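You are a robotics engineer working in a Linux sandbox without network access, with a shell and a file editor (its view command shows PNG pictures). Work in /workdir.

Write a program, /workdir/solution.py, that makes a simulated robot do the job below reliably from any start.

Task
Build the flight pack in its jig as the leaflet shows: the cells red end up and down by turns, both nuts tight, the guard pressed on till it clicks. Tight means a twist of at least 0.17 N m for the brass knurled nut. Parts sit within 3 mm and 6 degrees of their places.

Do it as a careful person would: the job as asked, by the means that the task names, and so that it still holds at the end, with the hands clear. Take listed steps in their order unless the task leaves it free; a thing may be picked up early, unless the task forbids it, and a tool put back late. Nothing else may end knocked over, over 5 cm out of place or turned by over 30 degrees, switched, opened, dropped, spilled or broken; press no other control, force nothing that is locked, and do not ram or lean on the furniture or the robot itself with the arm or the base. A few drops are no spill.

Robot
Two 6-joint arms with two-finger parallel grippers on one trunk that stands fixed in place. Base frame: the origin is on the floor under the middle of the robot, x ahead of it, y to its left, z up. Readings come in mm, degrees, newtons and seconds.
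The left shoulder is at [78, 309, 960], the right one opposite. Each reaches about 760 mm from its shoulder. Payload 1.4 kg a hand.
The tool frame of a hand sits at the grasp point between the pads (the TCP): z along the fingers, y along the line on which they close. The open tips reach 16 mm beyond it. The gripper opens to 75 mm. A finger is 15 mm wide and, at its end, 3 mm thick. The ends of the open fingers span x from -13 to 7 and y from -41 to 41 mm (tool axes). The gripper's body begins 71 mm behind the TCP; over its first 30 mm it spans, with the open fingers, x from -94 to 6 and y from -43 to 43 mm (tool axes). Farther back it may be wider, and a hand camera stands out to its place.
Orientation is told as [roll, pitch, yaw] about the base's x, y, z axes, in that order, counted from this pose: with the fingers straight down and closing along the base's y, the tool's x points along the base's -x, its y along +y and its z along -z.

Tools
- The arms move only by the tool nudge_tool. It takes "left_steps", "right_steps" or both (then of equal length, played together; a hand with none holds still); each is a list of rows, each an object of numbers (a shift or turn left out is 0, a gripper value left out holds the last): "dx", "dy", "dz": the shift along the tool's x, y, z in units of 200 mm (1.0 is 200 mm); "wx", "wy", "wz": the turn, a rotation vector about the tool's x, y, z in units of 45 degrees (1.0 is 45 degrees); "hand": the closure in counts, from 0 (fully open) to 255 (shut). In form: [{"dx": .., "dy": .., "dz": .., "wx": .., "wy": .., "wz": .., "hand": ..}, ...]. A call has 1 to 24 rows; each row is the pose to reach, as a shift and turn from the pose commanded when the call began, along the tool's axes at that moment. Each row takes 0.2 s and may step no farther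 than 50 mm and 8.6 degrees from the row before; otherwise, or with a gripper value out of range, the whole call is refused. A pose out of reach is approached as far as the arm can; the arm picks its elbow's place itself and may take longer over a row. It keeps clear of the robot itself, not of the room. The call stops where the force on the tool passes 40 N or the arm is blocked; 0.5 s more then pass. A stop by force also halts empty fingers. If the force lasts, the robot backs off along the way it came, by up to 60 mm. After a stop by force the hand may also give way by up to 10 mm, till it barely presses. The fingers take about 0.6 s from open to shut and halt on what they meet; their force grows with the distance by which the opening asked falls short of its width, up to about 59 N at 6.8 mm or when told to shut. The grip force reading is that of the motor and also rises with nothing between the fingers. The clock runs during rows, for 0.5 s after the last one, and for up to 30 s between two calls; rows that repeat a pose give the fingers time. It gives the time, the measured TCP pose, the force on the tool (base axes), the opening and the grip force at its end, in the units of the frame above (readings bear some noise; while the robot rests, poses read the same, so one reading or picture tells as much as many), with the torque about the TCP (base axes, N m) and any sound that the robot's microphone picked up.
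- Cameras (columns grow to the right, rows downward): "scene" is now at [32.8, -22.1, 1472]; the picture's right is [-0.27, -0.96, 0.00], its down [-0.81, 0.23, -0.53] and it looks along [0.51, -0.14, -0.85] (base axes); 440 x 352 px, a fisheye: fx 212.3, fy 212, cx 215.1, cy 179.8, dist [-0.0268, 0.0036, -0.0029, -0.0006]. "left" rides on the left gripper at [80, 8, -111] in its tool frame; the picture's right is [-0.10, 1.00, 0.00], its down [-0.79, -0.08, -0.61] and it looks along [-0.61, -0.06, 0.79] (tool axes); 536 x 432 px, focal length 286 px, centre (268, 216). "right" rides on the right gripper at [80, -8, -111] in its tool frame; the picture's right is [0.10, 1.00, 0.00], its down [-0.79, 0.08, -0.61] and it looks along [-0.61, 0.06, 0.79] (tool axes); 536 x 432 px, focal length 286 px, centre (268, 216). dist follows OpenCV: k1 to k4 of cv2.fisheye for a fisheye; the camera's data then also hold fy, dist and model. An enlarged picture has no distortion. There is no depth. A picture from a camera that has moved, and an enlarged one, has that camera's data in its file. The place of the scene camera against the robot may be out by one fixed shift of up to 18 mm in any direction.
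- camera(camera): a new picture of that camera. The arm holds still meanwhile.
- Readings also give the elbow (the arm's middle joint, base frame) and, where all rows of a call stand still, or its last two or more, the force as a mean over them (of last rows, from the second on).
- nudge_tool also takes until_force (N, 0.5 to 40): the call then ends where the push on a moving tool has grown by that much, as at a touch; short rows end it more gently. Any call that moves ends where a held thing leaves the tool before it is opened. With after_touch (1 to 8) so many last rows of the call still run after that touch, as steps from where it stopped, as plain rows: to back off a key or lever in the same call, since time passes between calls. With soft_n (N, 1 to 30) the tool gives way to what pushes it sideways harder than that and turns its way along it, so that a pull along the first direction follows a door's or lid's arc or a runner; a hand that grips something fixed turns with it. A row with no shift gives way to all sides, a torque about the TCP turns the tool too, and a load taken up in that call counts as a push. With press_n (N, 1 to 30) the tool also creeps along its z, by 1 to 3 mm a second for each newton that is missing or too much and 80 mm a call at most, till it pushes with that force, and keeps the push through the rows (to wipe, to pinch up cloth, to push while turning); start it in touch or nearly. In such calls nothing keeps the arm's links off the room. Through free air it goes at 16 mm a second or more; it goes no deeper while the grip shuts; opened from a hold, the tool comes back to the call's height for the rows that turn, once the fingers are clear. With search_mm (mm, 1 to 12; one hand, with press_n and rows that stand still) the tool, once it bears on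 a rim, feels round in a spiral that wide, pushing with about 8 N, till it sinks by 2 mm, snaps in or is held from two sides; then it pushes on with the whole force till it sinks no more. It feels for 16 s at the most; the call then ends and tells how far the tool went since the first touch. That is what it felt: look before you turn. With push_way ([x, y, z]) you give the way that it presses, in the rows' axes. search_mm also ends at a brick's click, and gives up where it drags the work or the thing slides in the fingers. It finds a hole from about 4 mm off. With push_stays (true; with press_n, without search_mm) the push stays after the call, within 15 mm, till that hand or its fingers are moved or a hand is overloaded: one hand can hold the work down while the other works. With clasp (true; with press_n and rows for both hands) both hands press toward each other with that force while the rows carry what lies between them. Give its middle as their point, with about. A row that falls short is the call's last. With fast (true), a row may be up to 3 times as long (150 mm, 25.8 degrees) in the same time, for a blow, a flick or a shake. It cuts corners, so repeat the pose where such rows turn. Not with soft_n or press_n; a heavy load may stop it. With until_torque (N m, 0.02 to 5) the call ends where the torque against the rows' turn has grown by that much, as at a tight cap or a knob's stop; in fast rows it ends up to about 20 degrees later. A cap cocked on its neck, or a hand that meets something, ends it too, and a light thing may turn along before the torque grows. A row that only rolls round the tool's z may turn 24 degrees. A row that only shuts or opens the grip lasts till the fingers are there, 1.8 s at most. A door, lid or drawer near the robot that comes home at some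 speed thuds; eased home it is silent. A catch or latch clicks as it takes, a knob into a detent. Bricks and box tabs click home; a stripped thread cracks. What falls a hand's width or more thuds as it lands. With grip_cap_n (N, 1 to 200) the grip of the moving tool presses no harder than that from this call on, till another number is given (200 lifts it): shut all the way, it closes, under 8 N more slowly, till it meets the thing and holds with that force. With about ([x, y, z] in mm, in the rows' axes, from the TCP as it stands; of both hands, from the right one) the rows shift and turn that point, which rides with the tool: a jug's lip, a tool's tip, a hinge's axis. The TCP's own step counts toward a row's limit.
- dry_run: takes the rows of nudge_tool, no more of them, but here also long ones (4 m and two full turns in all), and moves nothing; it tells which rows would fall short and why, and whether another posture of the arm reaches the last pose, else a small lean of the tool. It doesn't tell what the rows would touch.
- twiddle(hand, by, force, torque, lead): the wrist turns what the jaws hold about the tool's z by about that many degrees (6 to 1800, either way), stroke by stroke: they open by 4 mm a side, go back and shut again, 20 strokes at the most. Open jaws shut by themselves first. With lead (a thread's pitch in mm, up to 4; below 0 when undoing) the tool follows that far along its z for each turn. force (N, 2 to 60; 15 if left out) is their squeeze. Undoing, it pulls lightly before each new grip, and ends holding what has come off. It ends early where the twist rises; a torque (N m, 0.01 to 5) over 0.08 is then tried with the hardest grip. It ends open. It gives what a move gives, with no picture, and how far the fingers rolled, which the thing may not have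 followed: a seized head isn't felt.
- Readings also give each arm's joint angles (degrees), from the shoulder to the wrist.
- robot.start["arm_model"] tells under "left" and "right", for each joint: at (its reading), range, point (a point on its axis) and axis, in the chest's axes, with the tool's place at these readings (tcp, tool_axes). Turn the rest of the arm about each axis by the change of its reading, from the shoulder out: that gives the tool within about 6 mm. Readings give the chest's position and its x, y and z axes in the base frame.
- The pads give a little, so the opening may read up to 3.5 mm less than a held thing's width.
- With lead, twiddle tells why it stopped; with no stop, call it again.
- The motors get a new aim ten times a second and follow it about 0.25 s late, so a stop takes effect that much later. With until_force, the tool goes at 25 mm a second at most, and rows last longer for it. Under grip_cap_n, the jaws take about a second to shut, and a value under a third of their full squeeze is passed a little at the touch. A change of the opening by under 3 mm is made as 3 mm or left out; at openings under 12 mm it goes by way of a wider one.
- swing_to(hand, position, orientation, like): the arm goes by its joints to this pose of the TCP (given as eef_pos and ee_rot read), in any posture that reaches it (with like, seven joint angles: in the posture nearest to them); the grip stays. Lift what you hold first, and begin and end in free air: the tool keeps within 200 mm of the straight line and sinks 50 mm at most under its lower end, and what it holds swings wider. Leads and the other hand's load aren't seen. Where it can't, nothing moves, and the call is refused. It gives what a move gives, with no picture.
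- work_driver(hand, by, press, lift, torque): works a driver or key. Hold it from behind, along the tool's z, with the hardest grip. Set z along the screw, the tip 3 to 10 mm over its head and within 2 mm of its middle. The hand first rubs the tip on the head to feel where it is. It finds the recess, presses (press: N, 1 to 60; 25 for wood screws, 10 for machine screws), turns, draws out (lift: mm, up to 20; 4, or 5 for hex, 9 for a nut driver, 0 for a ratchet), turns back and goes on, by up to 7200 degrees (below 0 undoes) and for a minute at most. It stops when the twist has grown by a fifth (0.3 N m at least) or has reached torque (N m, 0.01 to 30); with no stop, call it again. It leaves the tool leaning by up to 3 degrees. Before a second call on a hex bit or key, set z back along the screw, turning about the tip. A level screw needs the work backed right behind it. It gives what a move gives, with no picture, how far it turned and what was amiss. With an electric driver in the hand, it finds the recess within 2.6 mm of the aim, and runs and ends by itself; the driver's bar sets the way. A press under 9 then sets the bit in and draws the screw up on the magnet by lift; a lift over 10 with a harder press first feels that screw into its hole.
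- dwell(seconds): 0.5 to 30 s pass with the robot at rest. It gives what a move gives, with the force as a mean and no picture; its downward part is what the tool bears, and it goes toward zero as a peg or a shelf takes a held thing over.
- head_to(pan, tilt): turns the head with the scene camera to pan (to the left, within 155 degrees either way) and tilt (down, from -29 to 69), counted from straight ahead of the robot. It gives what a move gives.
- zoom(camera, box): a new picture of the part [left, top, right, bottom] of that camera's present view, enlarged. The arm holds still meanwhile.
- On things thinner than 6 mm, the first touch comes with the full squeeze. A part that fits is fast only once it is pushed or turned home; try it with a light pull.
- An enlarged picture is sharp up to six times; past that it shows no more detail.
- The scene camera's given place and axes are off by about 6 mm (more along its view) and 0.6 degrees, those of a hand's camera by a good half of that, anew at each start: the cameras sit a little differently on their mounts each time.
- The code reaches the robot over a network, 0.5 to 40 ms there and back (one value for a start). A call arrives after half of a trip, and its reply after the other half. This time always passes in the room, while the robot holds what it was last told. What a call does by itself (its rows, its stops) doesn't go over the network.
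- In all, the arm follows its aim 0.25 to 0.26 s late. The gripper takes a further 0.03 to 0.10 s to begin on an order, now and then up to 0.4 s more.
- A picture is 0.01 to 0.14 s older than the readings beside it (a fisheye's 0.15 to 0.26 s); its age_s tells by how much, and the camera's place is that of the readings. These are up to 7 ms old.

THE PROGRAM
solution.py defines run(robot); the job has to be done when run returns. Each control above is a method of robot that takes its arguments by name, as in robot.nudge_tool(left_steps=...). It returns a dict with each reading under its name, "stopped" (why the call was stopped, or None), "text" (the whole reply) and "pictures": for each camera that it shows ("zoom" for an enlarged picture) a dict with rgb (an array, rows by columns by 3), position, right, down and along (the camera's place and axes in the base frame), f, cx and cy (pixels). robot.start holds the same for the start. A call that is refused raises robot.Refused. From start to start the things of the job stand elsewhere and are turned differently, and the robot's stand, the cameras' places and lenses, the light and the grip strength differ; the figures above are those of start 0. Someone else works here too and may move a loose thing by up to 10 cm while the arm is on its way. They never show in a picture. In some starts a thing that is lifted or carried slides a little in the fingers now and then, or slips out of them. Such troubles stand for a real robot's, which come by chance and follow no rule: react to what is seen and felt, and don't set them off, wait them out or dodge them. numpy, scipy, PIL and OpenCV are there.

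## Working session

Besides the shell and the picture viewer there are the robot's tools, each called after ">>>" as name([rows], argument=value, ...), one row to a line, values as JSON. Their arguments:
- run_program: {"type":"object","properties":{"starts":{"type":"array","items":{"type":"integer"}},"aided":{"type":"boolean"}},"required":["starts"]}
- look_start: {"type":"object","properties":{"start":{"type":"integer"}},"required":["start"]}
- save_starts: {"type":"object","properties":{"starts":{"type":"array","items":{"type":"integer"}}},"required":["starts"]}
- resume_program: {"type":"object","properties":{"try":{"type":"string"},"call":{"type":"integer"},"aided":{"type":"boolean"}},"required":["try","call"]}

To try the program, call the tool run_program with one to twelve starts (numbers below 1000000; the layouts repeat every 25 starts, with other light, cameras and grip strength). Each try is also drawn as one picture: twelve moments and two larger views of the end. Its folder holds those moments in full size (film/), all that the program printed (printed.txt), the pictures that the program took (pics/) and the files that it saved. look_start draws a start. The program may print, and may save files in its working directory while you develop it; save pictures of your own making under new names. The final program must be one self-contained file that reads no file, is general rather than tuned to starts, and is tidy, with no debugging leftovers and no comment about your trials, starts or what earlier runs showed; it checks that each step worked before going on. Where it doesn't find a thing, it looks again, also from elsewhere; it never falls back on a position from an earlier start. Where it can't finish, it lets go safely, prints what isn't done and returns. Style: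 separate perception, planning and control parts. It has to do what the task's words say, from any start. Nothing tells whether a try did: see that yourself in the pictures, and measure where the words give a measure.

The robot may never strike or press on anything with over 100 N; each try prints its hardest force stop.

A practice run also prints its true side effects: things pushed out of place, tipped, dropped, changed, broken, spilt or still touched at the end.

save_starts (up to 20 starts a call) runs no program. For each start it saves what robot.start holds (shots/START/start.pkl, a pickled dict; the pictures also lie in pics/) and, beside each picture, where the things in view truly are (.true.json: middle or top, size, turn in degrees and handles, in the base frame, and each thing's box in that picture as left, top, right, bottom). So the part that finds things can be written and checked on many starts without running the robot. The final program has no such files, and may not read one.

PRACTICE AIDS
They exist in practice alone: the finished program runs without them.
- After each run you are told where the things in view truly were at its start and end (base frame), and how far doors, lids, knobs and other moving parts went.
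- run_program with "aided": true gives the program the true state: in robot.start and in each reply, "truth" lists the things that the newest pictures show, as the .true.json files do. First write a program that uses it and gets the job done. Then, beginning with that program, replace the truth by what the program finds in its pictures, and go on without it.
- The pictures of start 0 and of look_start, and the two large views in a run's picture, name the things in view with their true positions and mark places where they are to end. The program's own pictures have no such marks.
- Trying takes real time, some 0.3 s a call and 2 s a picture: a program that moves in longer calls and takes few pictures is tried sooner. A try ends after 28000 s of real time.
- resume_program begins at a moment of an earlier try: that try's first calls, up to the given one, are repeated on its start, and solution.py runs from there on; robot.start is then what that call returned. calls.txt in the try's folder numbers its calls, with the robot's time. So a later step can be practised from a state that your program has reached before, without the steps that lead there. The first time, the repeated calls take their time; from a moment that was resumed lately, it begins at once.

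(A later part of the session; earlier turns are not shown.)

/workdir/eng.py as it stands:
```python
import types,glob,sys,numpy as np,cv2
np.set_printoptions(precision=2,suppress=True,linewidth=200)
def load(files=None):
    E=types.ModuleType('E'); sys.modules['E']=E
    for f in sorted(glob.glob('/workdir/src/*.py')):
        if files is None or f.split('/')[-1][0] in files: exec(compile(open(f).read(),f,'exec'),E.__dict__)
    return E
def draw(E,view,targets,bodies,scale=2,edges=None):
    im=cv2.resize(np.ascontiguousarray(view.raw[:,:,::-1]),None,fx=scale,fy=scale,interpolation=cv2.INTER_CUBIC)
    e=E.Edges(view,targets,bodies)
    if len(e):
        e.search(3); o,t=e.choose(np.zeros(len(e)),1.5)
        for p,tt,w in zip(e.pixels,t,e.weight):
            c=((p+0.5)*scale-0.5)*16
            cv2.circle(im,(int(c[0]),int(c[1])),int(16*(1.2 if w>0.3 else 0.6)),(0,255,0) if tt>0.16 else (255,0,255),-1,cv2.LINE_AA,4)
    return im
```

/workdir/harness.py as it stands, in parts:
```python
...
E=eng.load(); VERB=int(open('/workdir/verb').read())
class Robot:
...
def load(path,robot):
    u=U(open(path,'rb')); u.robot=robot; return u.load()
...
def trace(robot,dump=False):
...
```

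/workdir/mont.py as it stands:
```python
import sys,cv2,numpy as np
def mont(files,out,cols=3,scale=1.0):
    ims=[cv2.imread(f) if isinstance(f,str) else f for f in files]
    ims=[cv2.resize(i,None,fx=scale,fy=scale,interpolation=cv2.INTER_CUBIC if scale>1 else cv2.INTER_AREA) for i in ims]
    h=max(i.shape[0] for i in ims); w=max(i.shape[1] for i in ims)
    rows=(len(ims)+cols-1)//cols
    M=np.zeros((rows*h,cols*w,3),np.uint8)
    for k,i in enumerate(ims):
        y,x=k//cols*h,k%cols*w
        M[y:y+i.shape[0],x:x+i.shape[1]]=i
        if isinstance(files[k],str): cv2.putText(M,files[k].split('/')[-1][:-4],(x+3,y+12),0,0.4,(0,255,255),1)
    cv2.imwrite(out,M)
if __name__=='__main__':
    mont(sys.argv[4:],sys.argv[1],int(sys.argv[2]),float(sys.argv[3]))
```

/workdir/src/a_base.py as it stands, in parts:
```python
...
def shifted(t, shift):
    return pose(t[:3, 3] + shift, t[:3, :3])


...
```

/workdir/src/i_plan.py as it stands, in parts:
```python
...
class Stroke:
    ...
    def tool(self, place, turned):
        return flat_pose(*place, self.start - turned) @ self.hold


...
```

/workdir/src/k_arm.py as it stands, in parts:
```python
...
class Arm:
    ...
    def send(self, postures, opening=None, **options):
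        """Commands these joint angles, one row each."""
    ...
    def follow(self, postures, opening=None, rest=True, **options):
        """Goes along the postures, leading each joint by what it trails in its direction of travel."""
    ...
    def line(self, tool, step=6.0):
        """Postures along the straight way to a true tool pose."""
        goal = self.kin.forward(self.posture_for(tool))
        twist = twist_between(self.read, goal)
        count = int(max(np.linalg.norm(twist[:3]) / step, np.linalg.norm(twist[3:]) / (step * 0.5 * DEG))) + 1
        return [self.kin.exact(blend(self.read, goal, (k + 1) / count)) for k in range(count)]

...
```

>>> resume_program(try="025_start1", call=643, aided=true)

```text
start 1: the program ran to its end; ended at 1104 s after 163 calls; force stops 0; side effects: none; picture: runs/026_start1/film.png
truly, at the start (base frame, mm): cell shell middle [388.0, -329.0, 786.0], turned -90.0 degrees; lithium cell middle [478.0, 164.0, 776.0], turned -90.0 degrees; lithium cell middle [478.0, 216.0, 776.0], turned -90.0 degrees; lithium cell middle [534.0, 113.0, 776.0], turned -90.0 degrees; lithium cell middle [534.0, 216.0, 776.0], turned -90.0 degrees; lithium cell middle [478.0, 112.0, 776.0], turned -90.0 degrees; orange spacer frame middle [456.0, -311.0, 745.0], turned -90.0 degrees; green contact board middle [623.0, -288.0, 750.0], turned -31.0 degrees; blue pack cover middle [398.0, -81.0, 745.0], turned -68.0 degrees; brass knurled nut middle [428.0, 72.0, 746.0], turned 86.0 degrees; brass knurled nut middle [413.0, 194.0, 746.0], turned -107.0 degrees; red connector guard middle [446.0, 288.0, 747.0], turned -82.0 degrees
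truly, at the end (base frame, mm): cell shell middle [526.0, -71.0, 792.0], turned -90.0 degrees; lithium cell middle [526.0, -81.0, 782.0], turned -100.0 degrees; lithium cell middle [526.0, -103.0, 782.0], turned -99.0 degrees; lithium cell middle [526.0, -125.0, 782.0], turned -69.0 degrees; lithium cell middle [525.0, -17.0, 782.0], turned -68.0 degrees; orange spacer frame middle [526.0, -71.0, 806.0], turned 90.0 degrees; green contact board middle [526.0, -71.0, 827.0], turned -90.0 degrees; blue pack cover middle [526.0, -71.0, 824.0], turned -90.0 degrees; brass knurled nut middle [526.0, 4.0, 833.0], turned -76.0 degrees; flight pack leaflet middle [730.0, -52.0, 885.0], turned -88.0 degrees
0.01] F [-3.1, 3.4, 0.7] 36.4 0.0 ([525.0, 5.0, 838.0], 164.0, 0) 845.5
turned h 3.85 T [0.02, -0.05, 0.05] F [-5.1, 1.2, 2.3] 20.9 9.4 ([527.0, 4.0, 837.0], 16.0, 1) 853.3
   back [ 1.41 -0.23  5.62 -0.51 -0.55  0.19]
back h 3.39 T [0.01, -0.01, 0.02] F [1.4, -0.6, 0.2] 35.9 0.0 ([526.0, 4.0, 837.0], 16.0, 0) 863.3
turned h 3.54 T [0.0, 0.03, 0.04] F [-4.7, 1.9, 0.2] 20.7 12.5 ([526.0, 4.0, 837.0], -120.0, 0) 871.0
   back [ 1.59 -0.27 -1.81 -0.03  0.08  0.03]
turned h 3.34 T [0.11, -0.01, 0.07] F [-4.8, 0.4, 0.3] 21.1 13.2 ([525.0, 5.0, 837.0], 104.0, 1) 887.9
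   back [-0.4   0.15  2.92 -0.16 -0.3  -0.18]
turned h 2.99 T [0.06, 0.06, 0.05] F [-4.0, 1.7, 0.6] 20.7 12.9 ([525.0, 5.0, 837.0], -30.0, 1) 904.9
   back [ 0.14 -0.48 -1.76 -0.01 -0.01  0.12]
turned h 2.90 T [0.07, 0.01, 0.04] F [-4.3, 1.5, -0.5] 21.1 6.3 ([525.0, 5.0, 836.0], -166.0, 1) 921.8
   back [ 1.39 -2.24  5.09 -0.44 -0.61  0.07]
turned h 2.28 T [0.02, 0.05, 0.03] F [-4.7, 1.3, 1.7] 20.7 12.0 ([525.0, 4.0, 836.0], 59.0, 1) 938.8
   back [ 0.62 -0.16 -5.57  0.31  0.08  0.05]
turned h 1.97 T [0.11, -0.06, 0.08] F [-4.4, -0.1, -0.2] 21.1 10.1 ([525.0, 5.0, 836.0], -76.0, 1) 956.2
   back [ 0.99  0.42  0.48 -0.12  0.15  0.02]
turned h 1.74 T [0.11, 0.0, 0.09] F [-4.7, 1.3, 0.1] 20.9 10.5 ([525.0, 5.0, 835.0], 149.0, 1) 973.9
   back [ 1.83 -1.18  8.76 -0.6  -0.71 -0.01]
turned h 1.31 T [0.03, -0.03, 0.03] F [-5.3, 1.6, 1.2] 20.4 11.6 ([527.0, 4.0, 835.0], 15.0, 0) 990.9
   back [ 1.61 -1.5   0.55 -0.14 -0.28  0.12]
turned h 1.23 T [0.08, 0.01, 0.05] F [-4.3, 1.3, 0.7] 21.1 10.4 ([526.0, 5.0, 835.0], -120.0, 0) 1008.3
   back [ 0.73 -1.24  4.57 -0.41 -0.4  -0.  ]
turned h 0.74 T [0.08, 0.05, 0.05] F [-3.6, 1.6, 1.1] 20.7 13.4 ([526.0, 4.0, 834.0], 105.0, 0) 1025.4
   back [-1.04 -0.21 -0.12  0.27  0.15 -0.17]
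checkpoint 770 
turned h 0.62 T [0.05, -0.01, 0.04] F [-4.6, 0.6, -1.1] 21.1 6.5 ([525.0, 5.0, 834.0], -31.0, 1) 1042.4
   back [ 2.56 -1.98  6.65 -0.62 -0.54 -0.29]
checkpoint 779 
turned h 0.20 T [0.13, -0.01, 0.05] F [-3.6, 1.8, -0.4] 20.7 12.7 ([525.0, 5.0, 834.0], -165.0, 0) 1059.5
   back [ 0.28 -1.08  0.51 -0.19 -0.1   0.3 ]
checkpoint 788 
turned h 0.37 T [0.1, -0.04, 0.11] F [-4.2, 1.2, -0.2] 21.1 13.2 ([525.0, 5.0, 834.0], 60.0, 1) 1076.6
   back [ 0.87 -1.86  5.71 -0.51 -0.43  0.07]
checkpoint 797 
turned h 0.05 T [0.09, 0.01, 0.08] F [-3.8, 1.3, 0.1] 20.7 12.1 ([525.0, 5.0, 833.0], -76.0, 1) 1093.8
   back [ 1.46 -0.56  3.56 -0.21 -0.43  0.07]
checkpoint 806 
checkpoint 806
```

```bash
cd /workdir; cut -c1-170 runs/026_start1/printed.txt | head -32
```

```text
span 135.0 lean 34.999999999999986 3.4251570230000006
over h 3.83 T [0.01, 0.03, -0.01] F [2.6, -3.3, 0.8] 37.1 0.1 ([525.0, 5.0, 838.0], -62.0, 0) 820.0
at h 3.89 T [0.01, -0.02, 0.03] F [-2.6, 2.2, -0.9] 37.1 0.0 ([525.0, 5.0, 838.0], -62.0, 0) 827.8
turned h 4.31 T [0.06, 0.0, 0.08] F [-5.0, 1.0, 0.1] 22.3 7.2 ([526.0, 4.0, 838.0], 163.0, 0) 835.6
   back [ 1.85 -1.88  6.93 -0.56 -0.84  0.14]
back h 3.81 T [-0.04, -0.03, -0.01] F [-3.1, 3.4, 0.7] 36.4 0.0 ([525.0, 5.0, 838.0], 164.0, 0) 845.5
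turned h 3.85 T [0.02, -0.05, 0.05] F [-5.1, 1.2, 2.3] 20.9 9.4 ([527.0, 4.0, 837.0], 16.0, 1) 853.3
   back [ 1.41 -0.23  5.62 -0.51 -0.55  0.19]
back h 3.39 T [0.01, -0.01, 0.02] F [1.4, -0.6, 0.2] 35.9 0.0 ([526.0, 4.0, 837.0], 16.0, 0) 863.3
turned h 3.54 T [0.0, 0.03, 0.04] F [-4.7, 1.9, 0.2] 20.7 12.5 ([526.0, 4.0, 837.0], -120.0, 0) 871.0
   back [ 1.59 -0.27 -1.81 -0.03  0.08  0.03]
turned h 3.34 T [0.11, -0.01, 0.07] F [-4.8, 0.4, 0.3] 21.1 13.2 ([525.0, 5.0, 837.0], 104.0, 1) 887.9
   back [-0.4   0.15  2.92 -0.16 -0.3  -0.18]
turned h 2.99 T [0.06, 0.06, 0.05] F [-4.0, 1.7, 0.6] 20.7 12.9 ([525.0, 5.0, 837.0], -30.0, 1) 904.9
   back [ 0.14 -0.48 -1.76 -0.01 -0.01  0.12]
turned h 2.90 T [0.07, 0.01, 0.04] F [-4.3, 1.5, -0.5] 21.1 6.3 ([525.0, 5.0, 836.0], -166.0, 1) 921.8
   back [ 1.39 -2.24  5.09 -0.44 -0.61  0.07]
turned h 2.28 T [0.02, 0.05, 0.03] F [-4.7, 1.3, 1.7] 20.7 12.0 ([525.0, 4.0, 836.0], 59.0, 1) 938.8
   back [ 0.62 -0.16 -5.57  0.31  0.08  0.05]
turned h 1.97 T [0.11, -0.06, 0.08] F [-4.4, -0.1, -0.2] 21.1 10.1 ([525.0, 5.0, 836.0], -76.0, 1) 956.2
   back [ 0.99  0.42  0.48 -0.12  0.15  0.02]
turned h 1.74 T [0.11, 0.0, 0.09] F [-4.7, 1.3, 0.1] 20.9 10.5 ([525.0, 5.0, 835.0], 149.0, 1) 973.9
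   back [ 1.83 -1.18  8.76 -0.6  -0.71 -0.01]
turned h 1.31 T [0.03, -0.03, 0.03] F [-5.3, 1.6, 1.2] 20.4 11.6 ([527.0, 4.0, 835.0], 15.0, 0) 990.9
   back [ 1.61 -1.5   0.55 -0.14 -0.28  0.12]
turned h 1.23 T [0.08, 0.01, 0.05] F [-4.3, 1.3, 0.7] 21.1 10.4 ([526.0, 5.0, 835.0], -120.0, 0) 1008.3
   back [ 0.73 -1.24  4.57 -0.41 -0.4  -0.  ]
turned h 0.74 T [0.08, 0.05, 0.05] F [-3.6, 1.6, 1.1] 20.7 13.4 ([526.0, 4.0, 834.0], 105.0, 0) 1025.4
   back [-1.04 -0.21 -0.12  0.27  0.15 -0.17]
checkpoint 770 
turned h 0.62 T [0.05, -0.01, 0.04] F [-4.6, 0.6, -1.1] 21.1 6.5 ([525.0, 5.0, 834.0], -31.0, 1) 1042.4
   back [ 2.56 -1.98  6.65 -0.62 -0.54 -0.29]
```

```bash
cd /workdir
cat > solution.py <<'EOF'
import sys; sys.path.insert(0,'/workdir')
from harness import *
D=np.repeat([1,E.DEG],3)
def run(robot):
    robot=Robot(robot,643); trace(robot)
    J,seat,plan=load('/workdir/runs/025_start1/ck_0643.pkl',robot); H=J.hands
    arm=plan.arm; arm.held=None; print(arm.lags/E.DEG)
    arm.follow(arm.line(E.shifted(arm.tool.world,(-15,20,60))))
    q0=arm.q; print(q0/E.DEG); rng=np.random.default_rng(0); F=arm.FRICTION; out=[]
    for i in range(130):
        q=arm.q
        s=np.where(rng.random(6)<0.5+np.clip((q0-q)/(6*F),-.5,.5),1,-1)
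        d=rng.choice([.15,.3,.6,1.2,2.4],6)*F*np.array([1,.7,1,1,1,1]); L=rng.uniform(.8,1.3,6)*F; kick=rng.choice([0,.7,1.4])
        aim=q+s*(d+L); w=arm.SHOULDER*s*.4*E.DEG
        arm.send([aim+s*kick*F-(0 if kick else w),aim-w,aim,aim,aim,q+s*d-w,q+s*d])
        out.append((q,s,d,L,kick,arm.q))
    pickle.dump(out,open('id.pkl','wb'))
EOF
cat > /tmp/t3.py <<'EOF'
import pickle,numpy as np,sys,cv2
np.set_printoptions(precision=2,suppress=True,linewidth=200)
o=pickle.load(open(sys.argv[1],'rb')); q,s,d,L,k,q1=map(np.array,zip(*o)); R=180/np.pi
cmd=(d+L)*R; got=(q1-q)*s*R
im=np.full((6*170,3*520,3),255,np.uint8)
for j in range(6):
  for c,kk in enumerate(sorted(set(k))):
    m=k==kk; sc=cmd[:,j].max()*1.05
    ox,oy=c*520+20,j*170+150
    for t in np.arange(0,sc,.5 if sc<3 else 1): cv2.line(im,(int(ox+t/sc*480),oy-140),(int(ox+t/sc*480),oy),(220,220,220)); cv2.putText(im,str(t),(int(ox+t/sc*480),oy+12),0,.35,(0,0,0))
    sy=(cmd-got)[:,j].max()*1.1
    for t in np.arange(0,sy,.25 if sy<1.5 else .5): cv2.line(im,(ox,int(oy-t/sy*140)),(ox+480,int(oy-t/sy*140)),(220,220,220)); cv2.putText(im,str(t),(ox-20,int(oy-t/sy*140)),0,.3,(0,0,0))
    for x,y,ss in zip(cmd[m,j],(cmd-got)[m,j],s[m,j]): cv2.circle(im,(int(ox+x/sc*480),int(oy-y/sy*140)),3,(0,0,255) if ss>0 else (255,0,0),-1)
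    cv2.putText(im,f'j{j+1} kick {kk}',(ox+5,oy-128),0,.45,(0,0,0))
cv2.imwrite('/tmp/m.png',im)
EOF
```

```text
(no output)
```

>>> resume_program(try="025_start1", call=643)

```text
start 1: the program ran to its end; ended at 1063 s after 131 calls; force stops 0; side effects: none; picture: runs/027_start1/film.png
truly, at the start (base frame, mm): cell shell middle [388.0, -329.0, 786.0], turned -90.0 degrees; lithium cell middle [478.0, 164.0, 776.0], turned -90.0 degrees; lithium cell middle [478.0, 216.0, 776.0], turned -90.0 degrees; lithium cell middle [534.0, 113.0, 776.0], turned -90.0 degrees; lithium cell middle [534.0, 216.0, 776.0], turned -90.0 degrees; lithium cell middle [478.0, 112.0, 776.0], turned -90.0 degrees; orange spacer frame middle [456.0, -311.0, 745.0], turned -90.0 degrees; green contact board middle [623.0, -288.0, 750.0], turned -31.0 degrees; blue pack cover middle [398.0, -81.0, 745.0], turned -68.0 degrees; brass knurled nut middle [428.0, 72.0, 746.0], turned 86.0 degrees; brass knurled nut middle [413.0, 194.0, 746.0], turned -107.0 degrees; red connector guard middle [446.0, 288.0, 747.0], turned -82.0 degrees
truly, at the end (base frame, mm): cell shell middle [525.0, -70.0, 792.0], turned -90.0 degrees; lithium cell middle [525.0, -16.0, 782.0], turned -68.0 degrees; orange spacer frame middle [525.0, -70.0, 806.0], turned 90.0 degrees; green contact board middle [525.0, -70.0, 825.0], turned -90.0 degrees; blue pack cover middle [525.0, -70.0, 822.0], turned -90.0 degrees; brass knurled nut middle [525.0, 5.0, 838.0], turned -62.0 degrees; flight pack leaflet middle [730.0, -52.0, 885.0], turned -88.0 degrees
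[[-0.42 -1.75 -0.5  -0.68 -0.88 -0.67]
 [ 0.36  1.09  0.46  0.66  0.84  0.66]]
[ 27.9   52.48  44.69  66.41  64.2  -61.77]
```

```bash
cd /workdir; python3 /tmp/t3.py runs/027_start1/id.pkl
```

```text
(no output)
```

View /tmp/m.png

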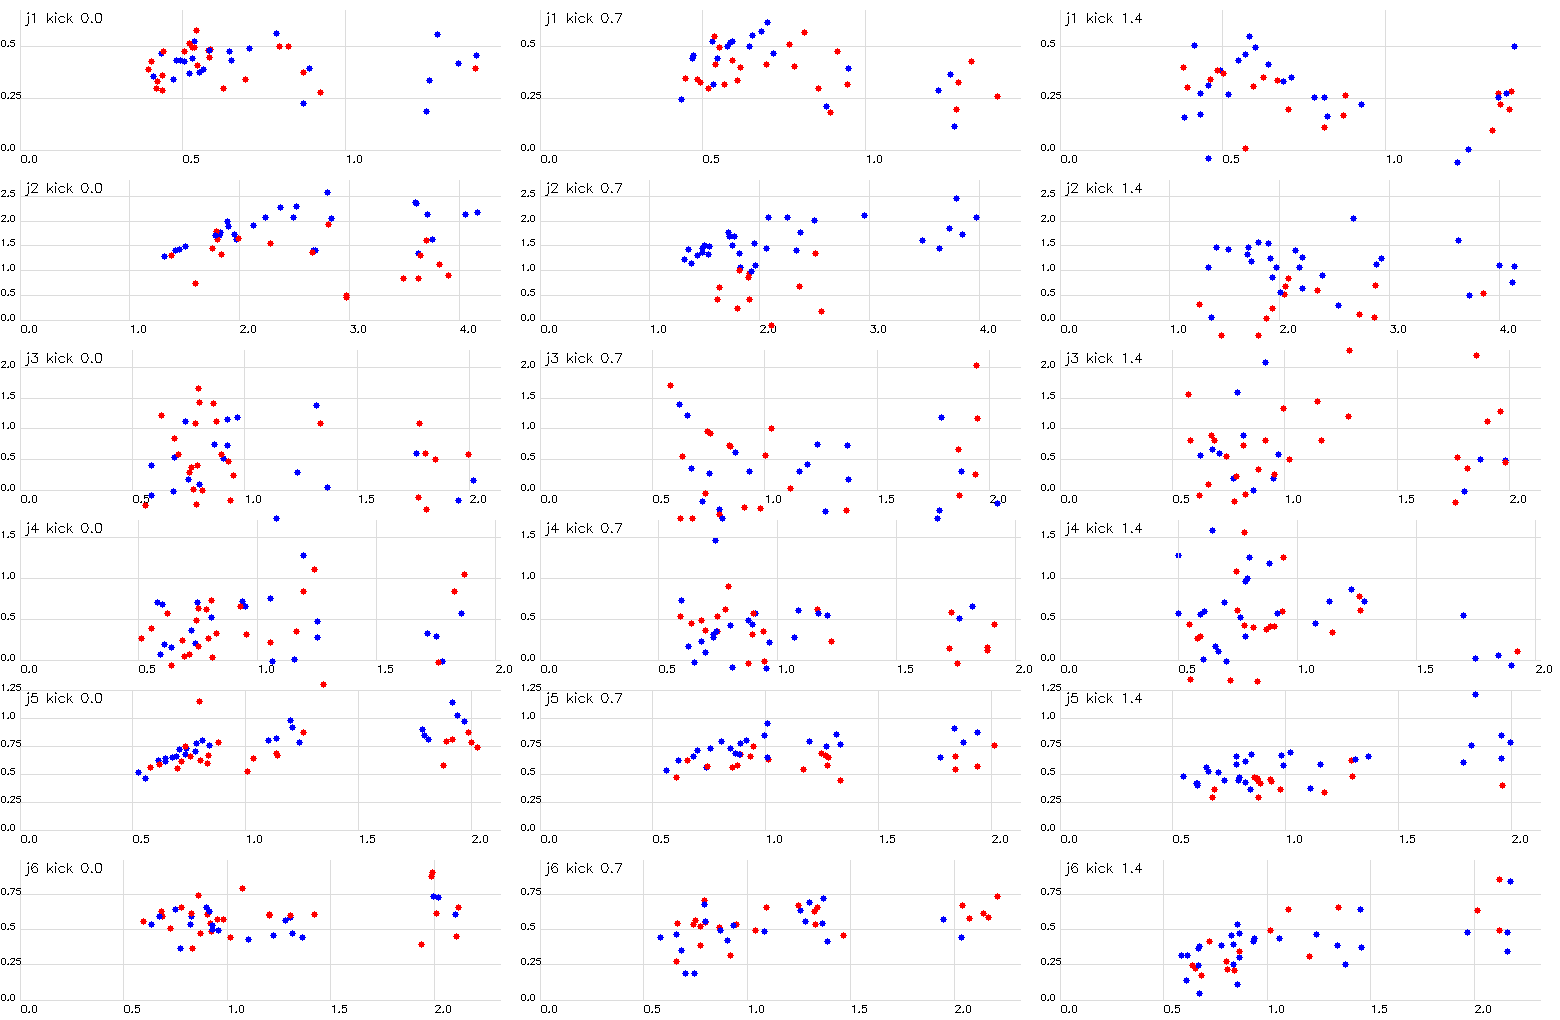

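```bash
cd /workdir; ls; wc -l src/*.py; cat solution.py; cat harness.py eng.py
```

```text
__pycache__
ba.py
cal1.py
cal2.pkl
cal2.py
dev.py
dump_true.py
eng.py
fing1.py
fing2.py
harness.py
kin.py
models.py
mont.py
ortho.py
pics
plot.py
runs
shots
solution.py
src
start0
stiff.py
t_find.py
t_hull.py
t_id.py
t_id2.py
t_plan.py
t_scene.py
verb
  129 src/a_base.py
  182 src/b_shapes.py
   10 src/c_colours.py
   78 src/d_parts.py
  279 src/e_fit.py
  129 src/f_find.py
  162 src/g_scene.py
   91 src/h_kin.py
  266 src/i_plan.py
  236 src/k_arm.py
  199 src/l_hands.py
   57 src/m_job.py
 1818 total
import sys; sys.path.insert(0,'/workdir')
from harness import *
D=np.repeat([1,E.DEG],3)
def run(robot):
    robot=Robot(robot,643); trace(robot)
    J,seat,plan=load('/workdir/runs/025_start1/ck_0643.pkl',robot); H=J.hands
    arm=plan.arm; arm.held=None; print(arm.lags/E.DEG)
    arm.follow(arm.line(E.shifted(arm.tool.world,(-15,20,60))))
    q0=arm.q; print(q0/E.DEG); rng=np.random.default_rng(0); F=arm.FRICTION; out=[]
    for i in range(130):
        q=arm.q
        s=np.where(rng.random(6)<0.5+np.clip((q0-q)/(6*F),-.5,.5),1,-1)
        d=rng.choice([.15,.3,.6,1.2,2.4],6)*F*np.array([1,.7,1,1,1,1]); L=rng.uniform(.8,1.3,6)*F; kick=rng.choice([0,.7,1.4])
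        aim=q+s*(d+L); w=arm.SHOULDER*s*.4*E.DEG
        arm.send([aim+s*kick*F-(0 if kick else w),aim-w,aim,aim,aim,q+s*d-w,q+s*d])
        out.append((q,s,d,L,kick,arm.q))
    pickle.dump(out,open('id.pkl','wb'))
import sys,time,pickle,copyreg,io,numpy as np,cv2
sys.path.insert(0,'/workdir')
import eng
from mont import mont
E=eng.load(); VERB=int(open('/workdir/verb').read())
class Robot:
    def __init__(s,robot,base=0): s.r=robot; s.n=base; s.start=robot.start; s.Refused=robot.Refused; s.last=robot.start; s.truth=robot.start.get('truth'); s.log=[]; s.keep=None; s.t=robot.start.get('time_s',0)
    def __getattr__(s,n):
        def f(**k):
            r=getattr(s.r,n)(**k); s.n+=1; s.t=r.get('time_s',s.t)
            if r.get('truth'): s.truth=r['truth']
            if s.keep is not None: s.keep.append(r)
            s.log.append((s.n,n,k,{a:b for a,b in r.items() if a!='pictures'})); return r
        return f
class P(pickle.Pickler):
    def persistent_id(s,o):
        if isinstance(o,Robot): return ('robot',)
        for k,v in E.SHAPES.items():
            if o is v: return ('shape',k)
class U(pickle.Unpickler):
    def persistent_load(s,p): return s.robot if p[0]=='robot' else E.SHAPES[p[1]]
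def save(robot,obj,tag=''):
    with open(f'ck_{robot.n:04d}{tag}.pkl','wb') as f: P(f).dump(obj)
    print('checkpoint',robot.n,tag)
def load(path,robot):
    u=U(open(path,'rb')); u.robot=robot; return u.load()
def show(fit,name,scale=1):
    ims=[eng.draw(E,v,fit.targets,fit.bodies,scale) for v in fit.views]; mont(ims,name+'.jpg',len(ims))
def tw(a,b):
    d=E.displacement(a,b); return np.r_[d[:3],d[3:]/E.DEG]
import zlib
def dumps(obj):
    f=io.BytesIO(); P(f).dump(obj); return f.getvalue()
def loads(b,robot):
    u=U(io.BytesIO(b)); u.robot=robot; return u.load()
class Replay:
    def __init__(s,replies): s.replies=list(replies)
    def __getattr__(s,n): return lambda **k: s.replies.pop(0)
def reload_obs(path):
    blob,replies,truth=pickle.loads(zlib.decompress(open(path,'rb').read()))
    return loads(blob,Replay(replies))+(truth,)
def trace_observe(robot,dump=False):
    old=E.Hands.observe
    def observe(self,arm,focus,loose,*a,**k):
        t0=arm.tool.world; b0={b:b.local for b in loose}
        if dump: blob=dumps((self,arm,focus,loose,k)); robot.keep=[]
        c=time.process_time()
        fit=old(self,arm,focus,loose,*a,**k); c=time.process_time()-c
        if dump: open('obs%04d.pkl'%robot.n,'wb').write(zlib.compress(pickle.dumps((blob,robot.keep,robot.truth)),1)); robot.keep=None
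        if VERB: print('  obs',robot.n,'tool',tw(t0,arm.tool.world),*['%s %s sup %.2f/%d'%(b.name,(E.twist_between(b0[b],b.local)/np.repeat([1,E.DEG],3)).round(1),*fit.support(b)) for b in loose],'%.1fs'%c)
        show(fit,'o%04d'%robot.n); return fit
    E.Hands.observe=observe
def trace(robot,dump=False):
    D=np.repeat([1,E.DEG],3); trace_observe(robot,dump)
    def wrap(cls,name,after):
        old=getattr(cls,name)
        def f(self,*a,**k):
            n,t=robot.n,robot.t
            r=old(self,*a,**k); print(f'{name} [{n}-{robot.n} t={robot.t:.0f}]',*after(self,r,*a,**k)); return r
        setattr(cls,name,f)
    sm=lambda self,r,arm,seat,*a,**k:(r if r is not None else '',(seat.miss(seat.part.world)/D).round(1),'F',arm.reading('contact_force'))
    for n in('bring','swing','lower','engage','press_home'): wrap(E.Hands,n,sm)
    wrap(E.Hands,'align',lambda self,r,arm,seat,*a,**k:(seat.landing(arm)[0],'h %.1f'%(seat.height-seat.entry)))
    wrap(E.Hands,'take',lambda self,r,part,plan:(part.name,plan.arm.side,'w',plan.arm.opening,'cost %.1f'%plan.cost,'lean %.0f/%.0f'%tuple(np.degrees(np.arccos(-t[2,2])) for t in(plan.take_tool,plan.leave_tool))))
    wrap(E.Hands,'rock',lambda *a:())
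import types,glob,sys,numpy as np,cv2
np.set_printoptions(precision=2,suppress=True,linewidth=200)
def load(files=None):
    E=types.ModuleType('E'); sys.modules['E']=E
    for f in sorted(glob.glob('/workdir/src/*.py')):
        if files is None or f.split('/')[-1][0] in files: exec(compile(open(f).read(),f,'exec'),E.__dict__)
    return E
def draw(E,view,targets,bodies,scale=2,edges=None):
    im=cv2.resize(np.ascontiguousarray(view.raw[:,:,::-1]),None,fx=scale,fy=scale,interpolation=cv2.INTER_CUBIC)
    e=E.Edges(view,targets,bodies)
    if len(e):
        e.search(3); o,t=e.choose(np.zeros(len(e)),1.5)
        for p,tt,w in zip(e.pixels,t,e.weight):
            c=((p+0.5)*scale-0.5)*16
            cv2.circle(im,(int(c[0]),int(c[1])),int(16*(1.2 if w>0.3 else 0.6)),(0,255,0) if tt>0.16 else (255,0,255),-1,cv2.LINE_AA,4)
    return im
```

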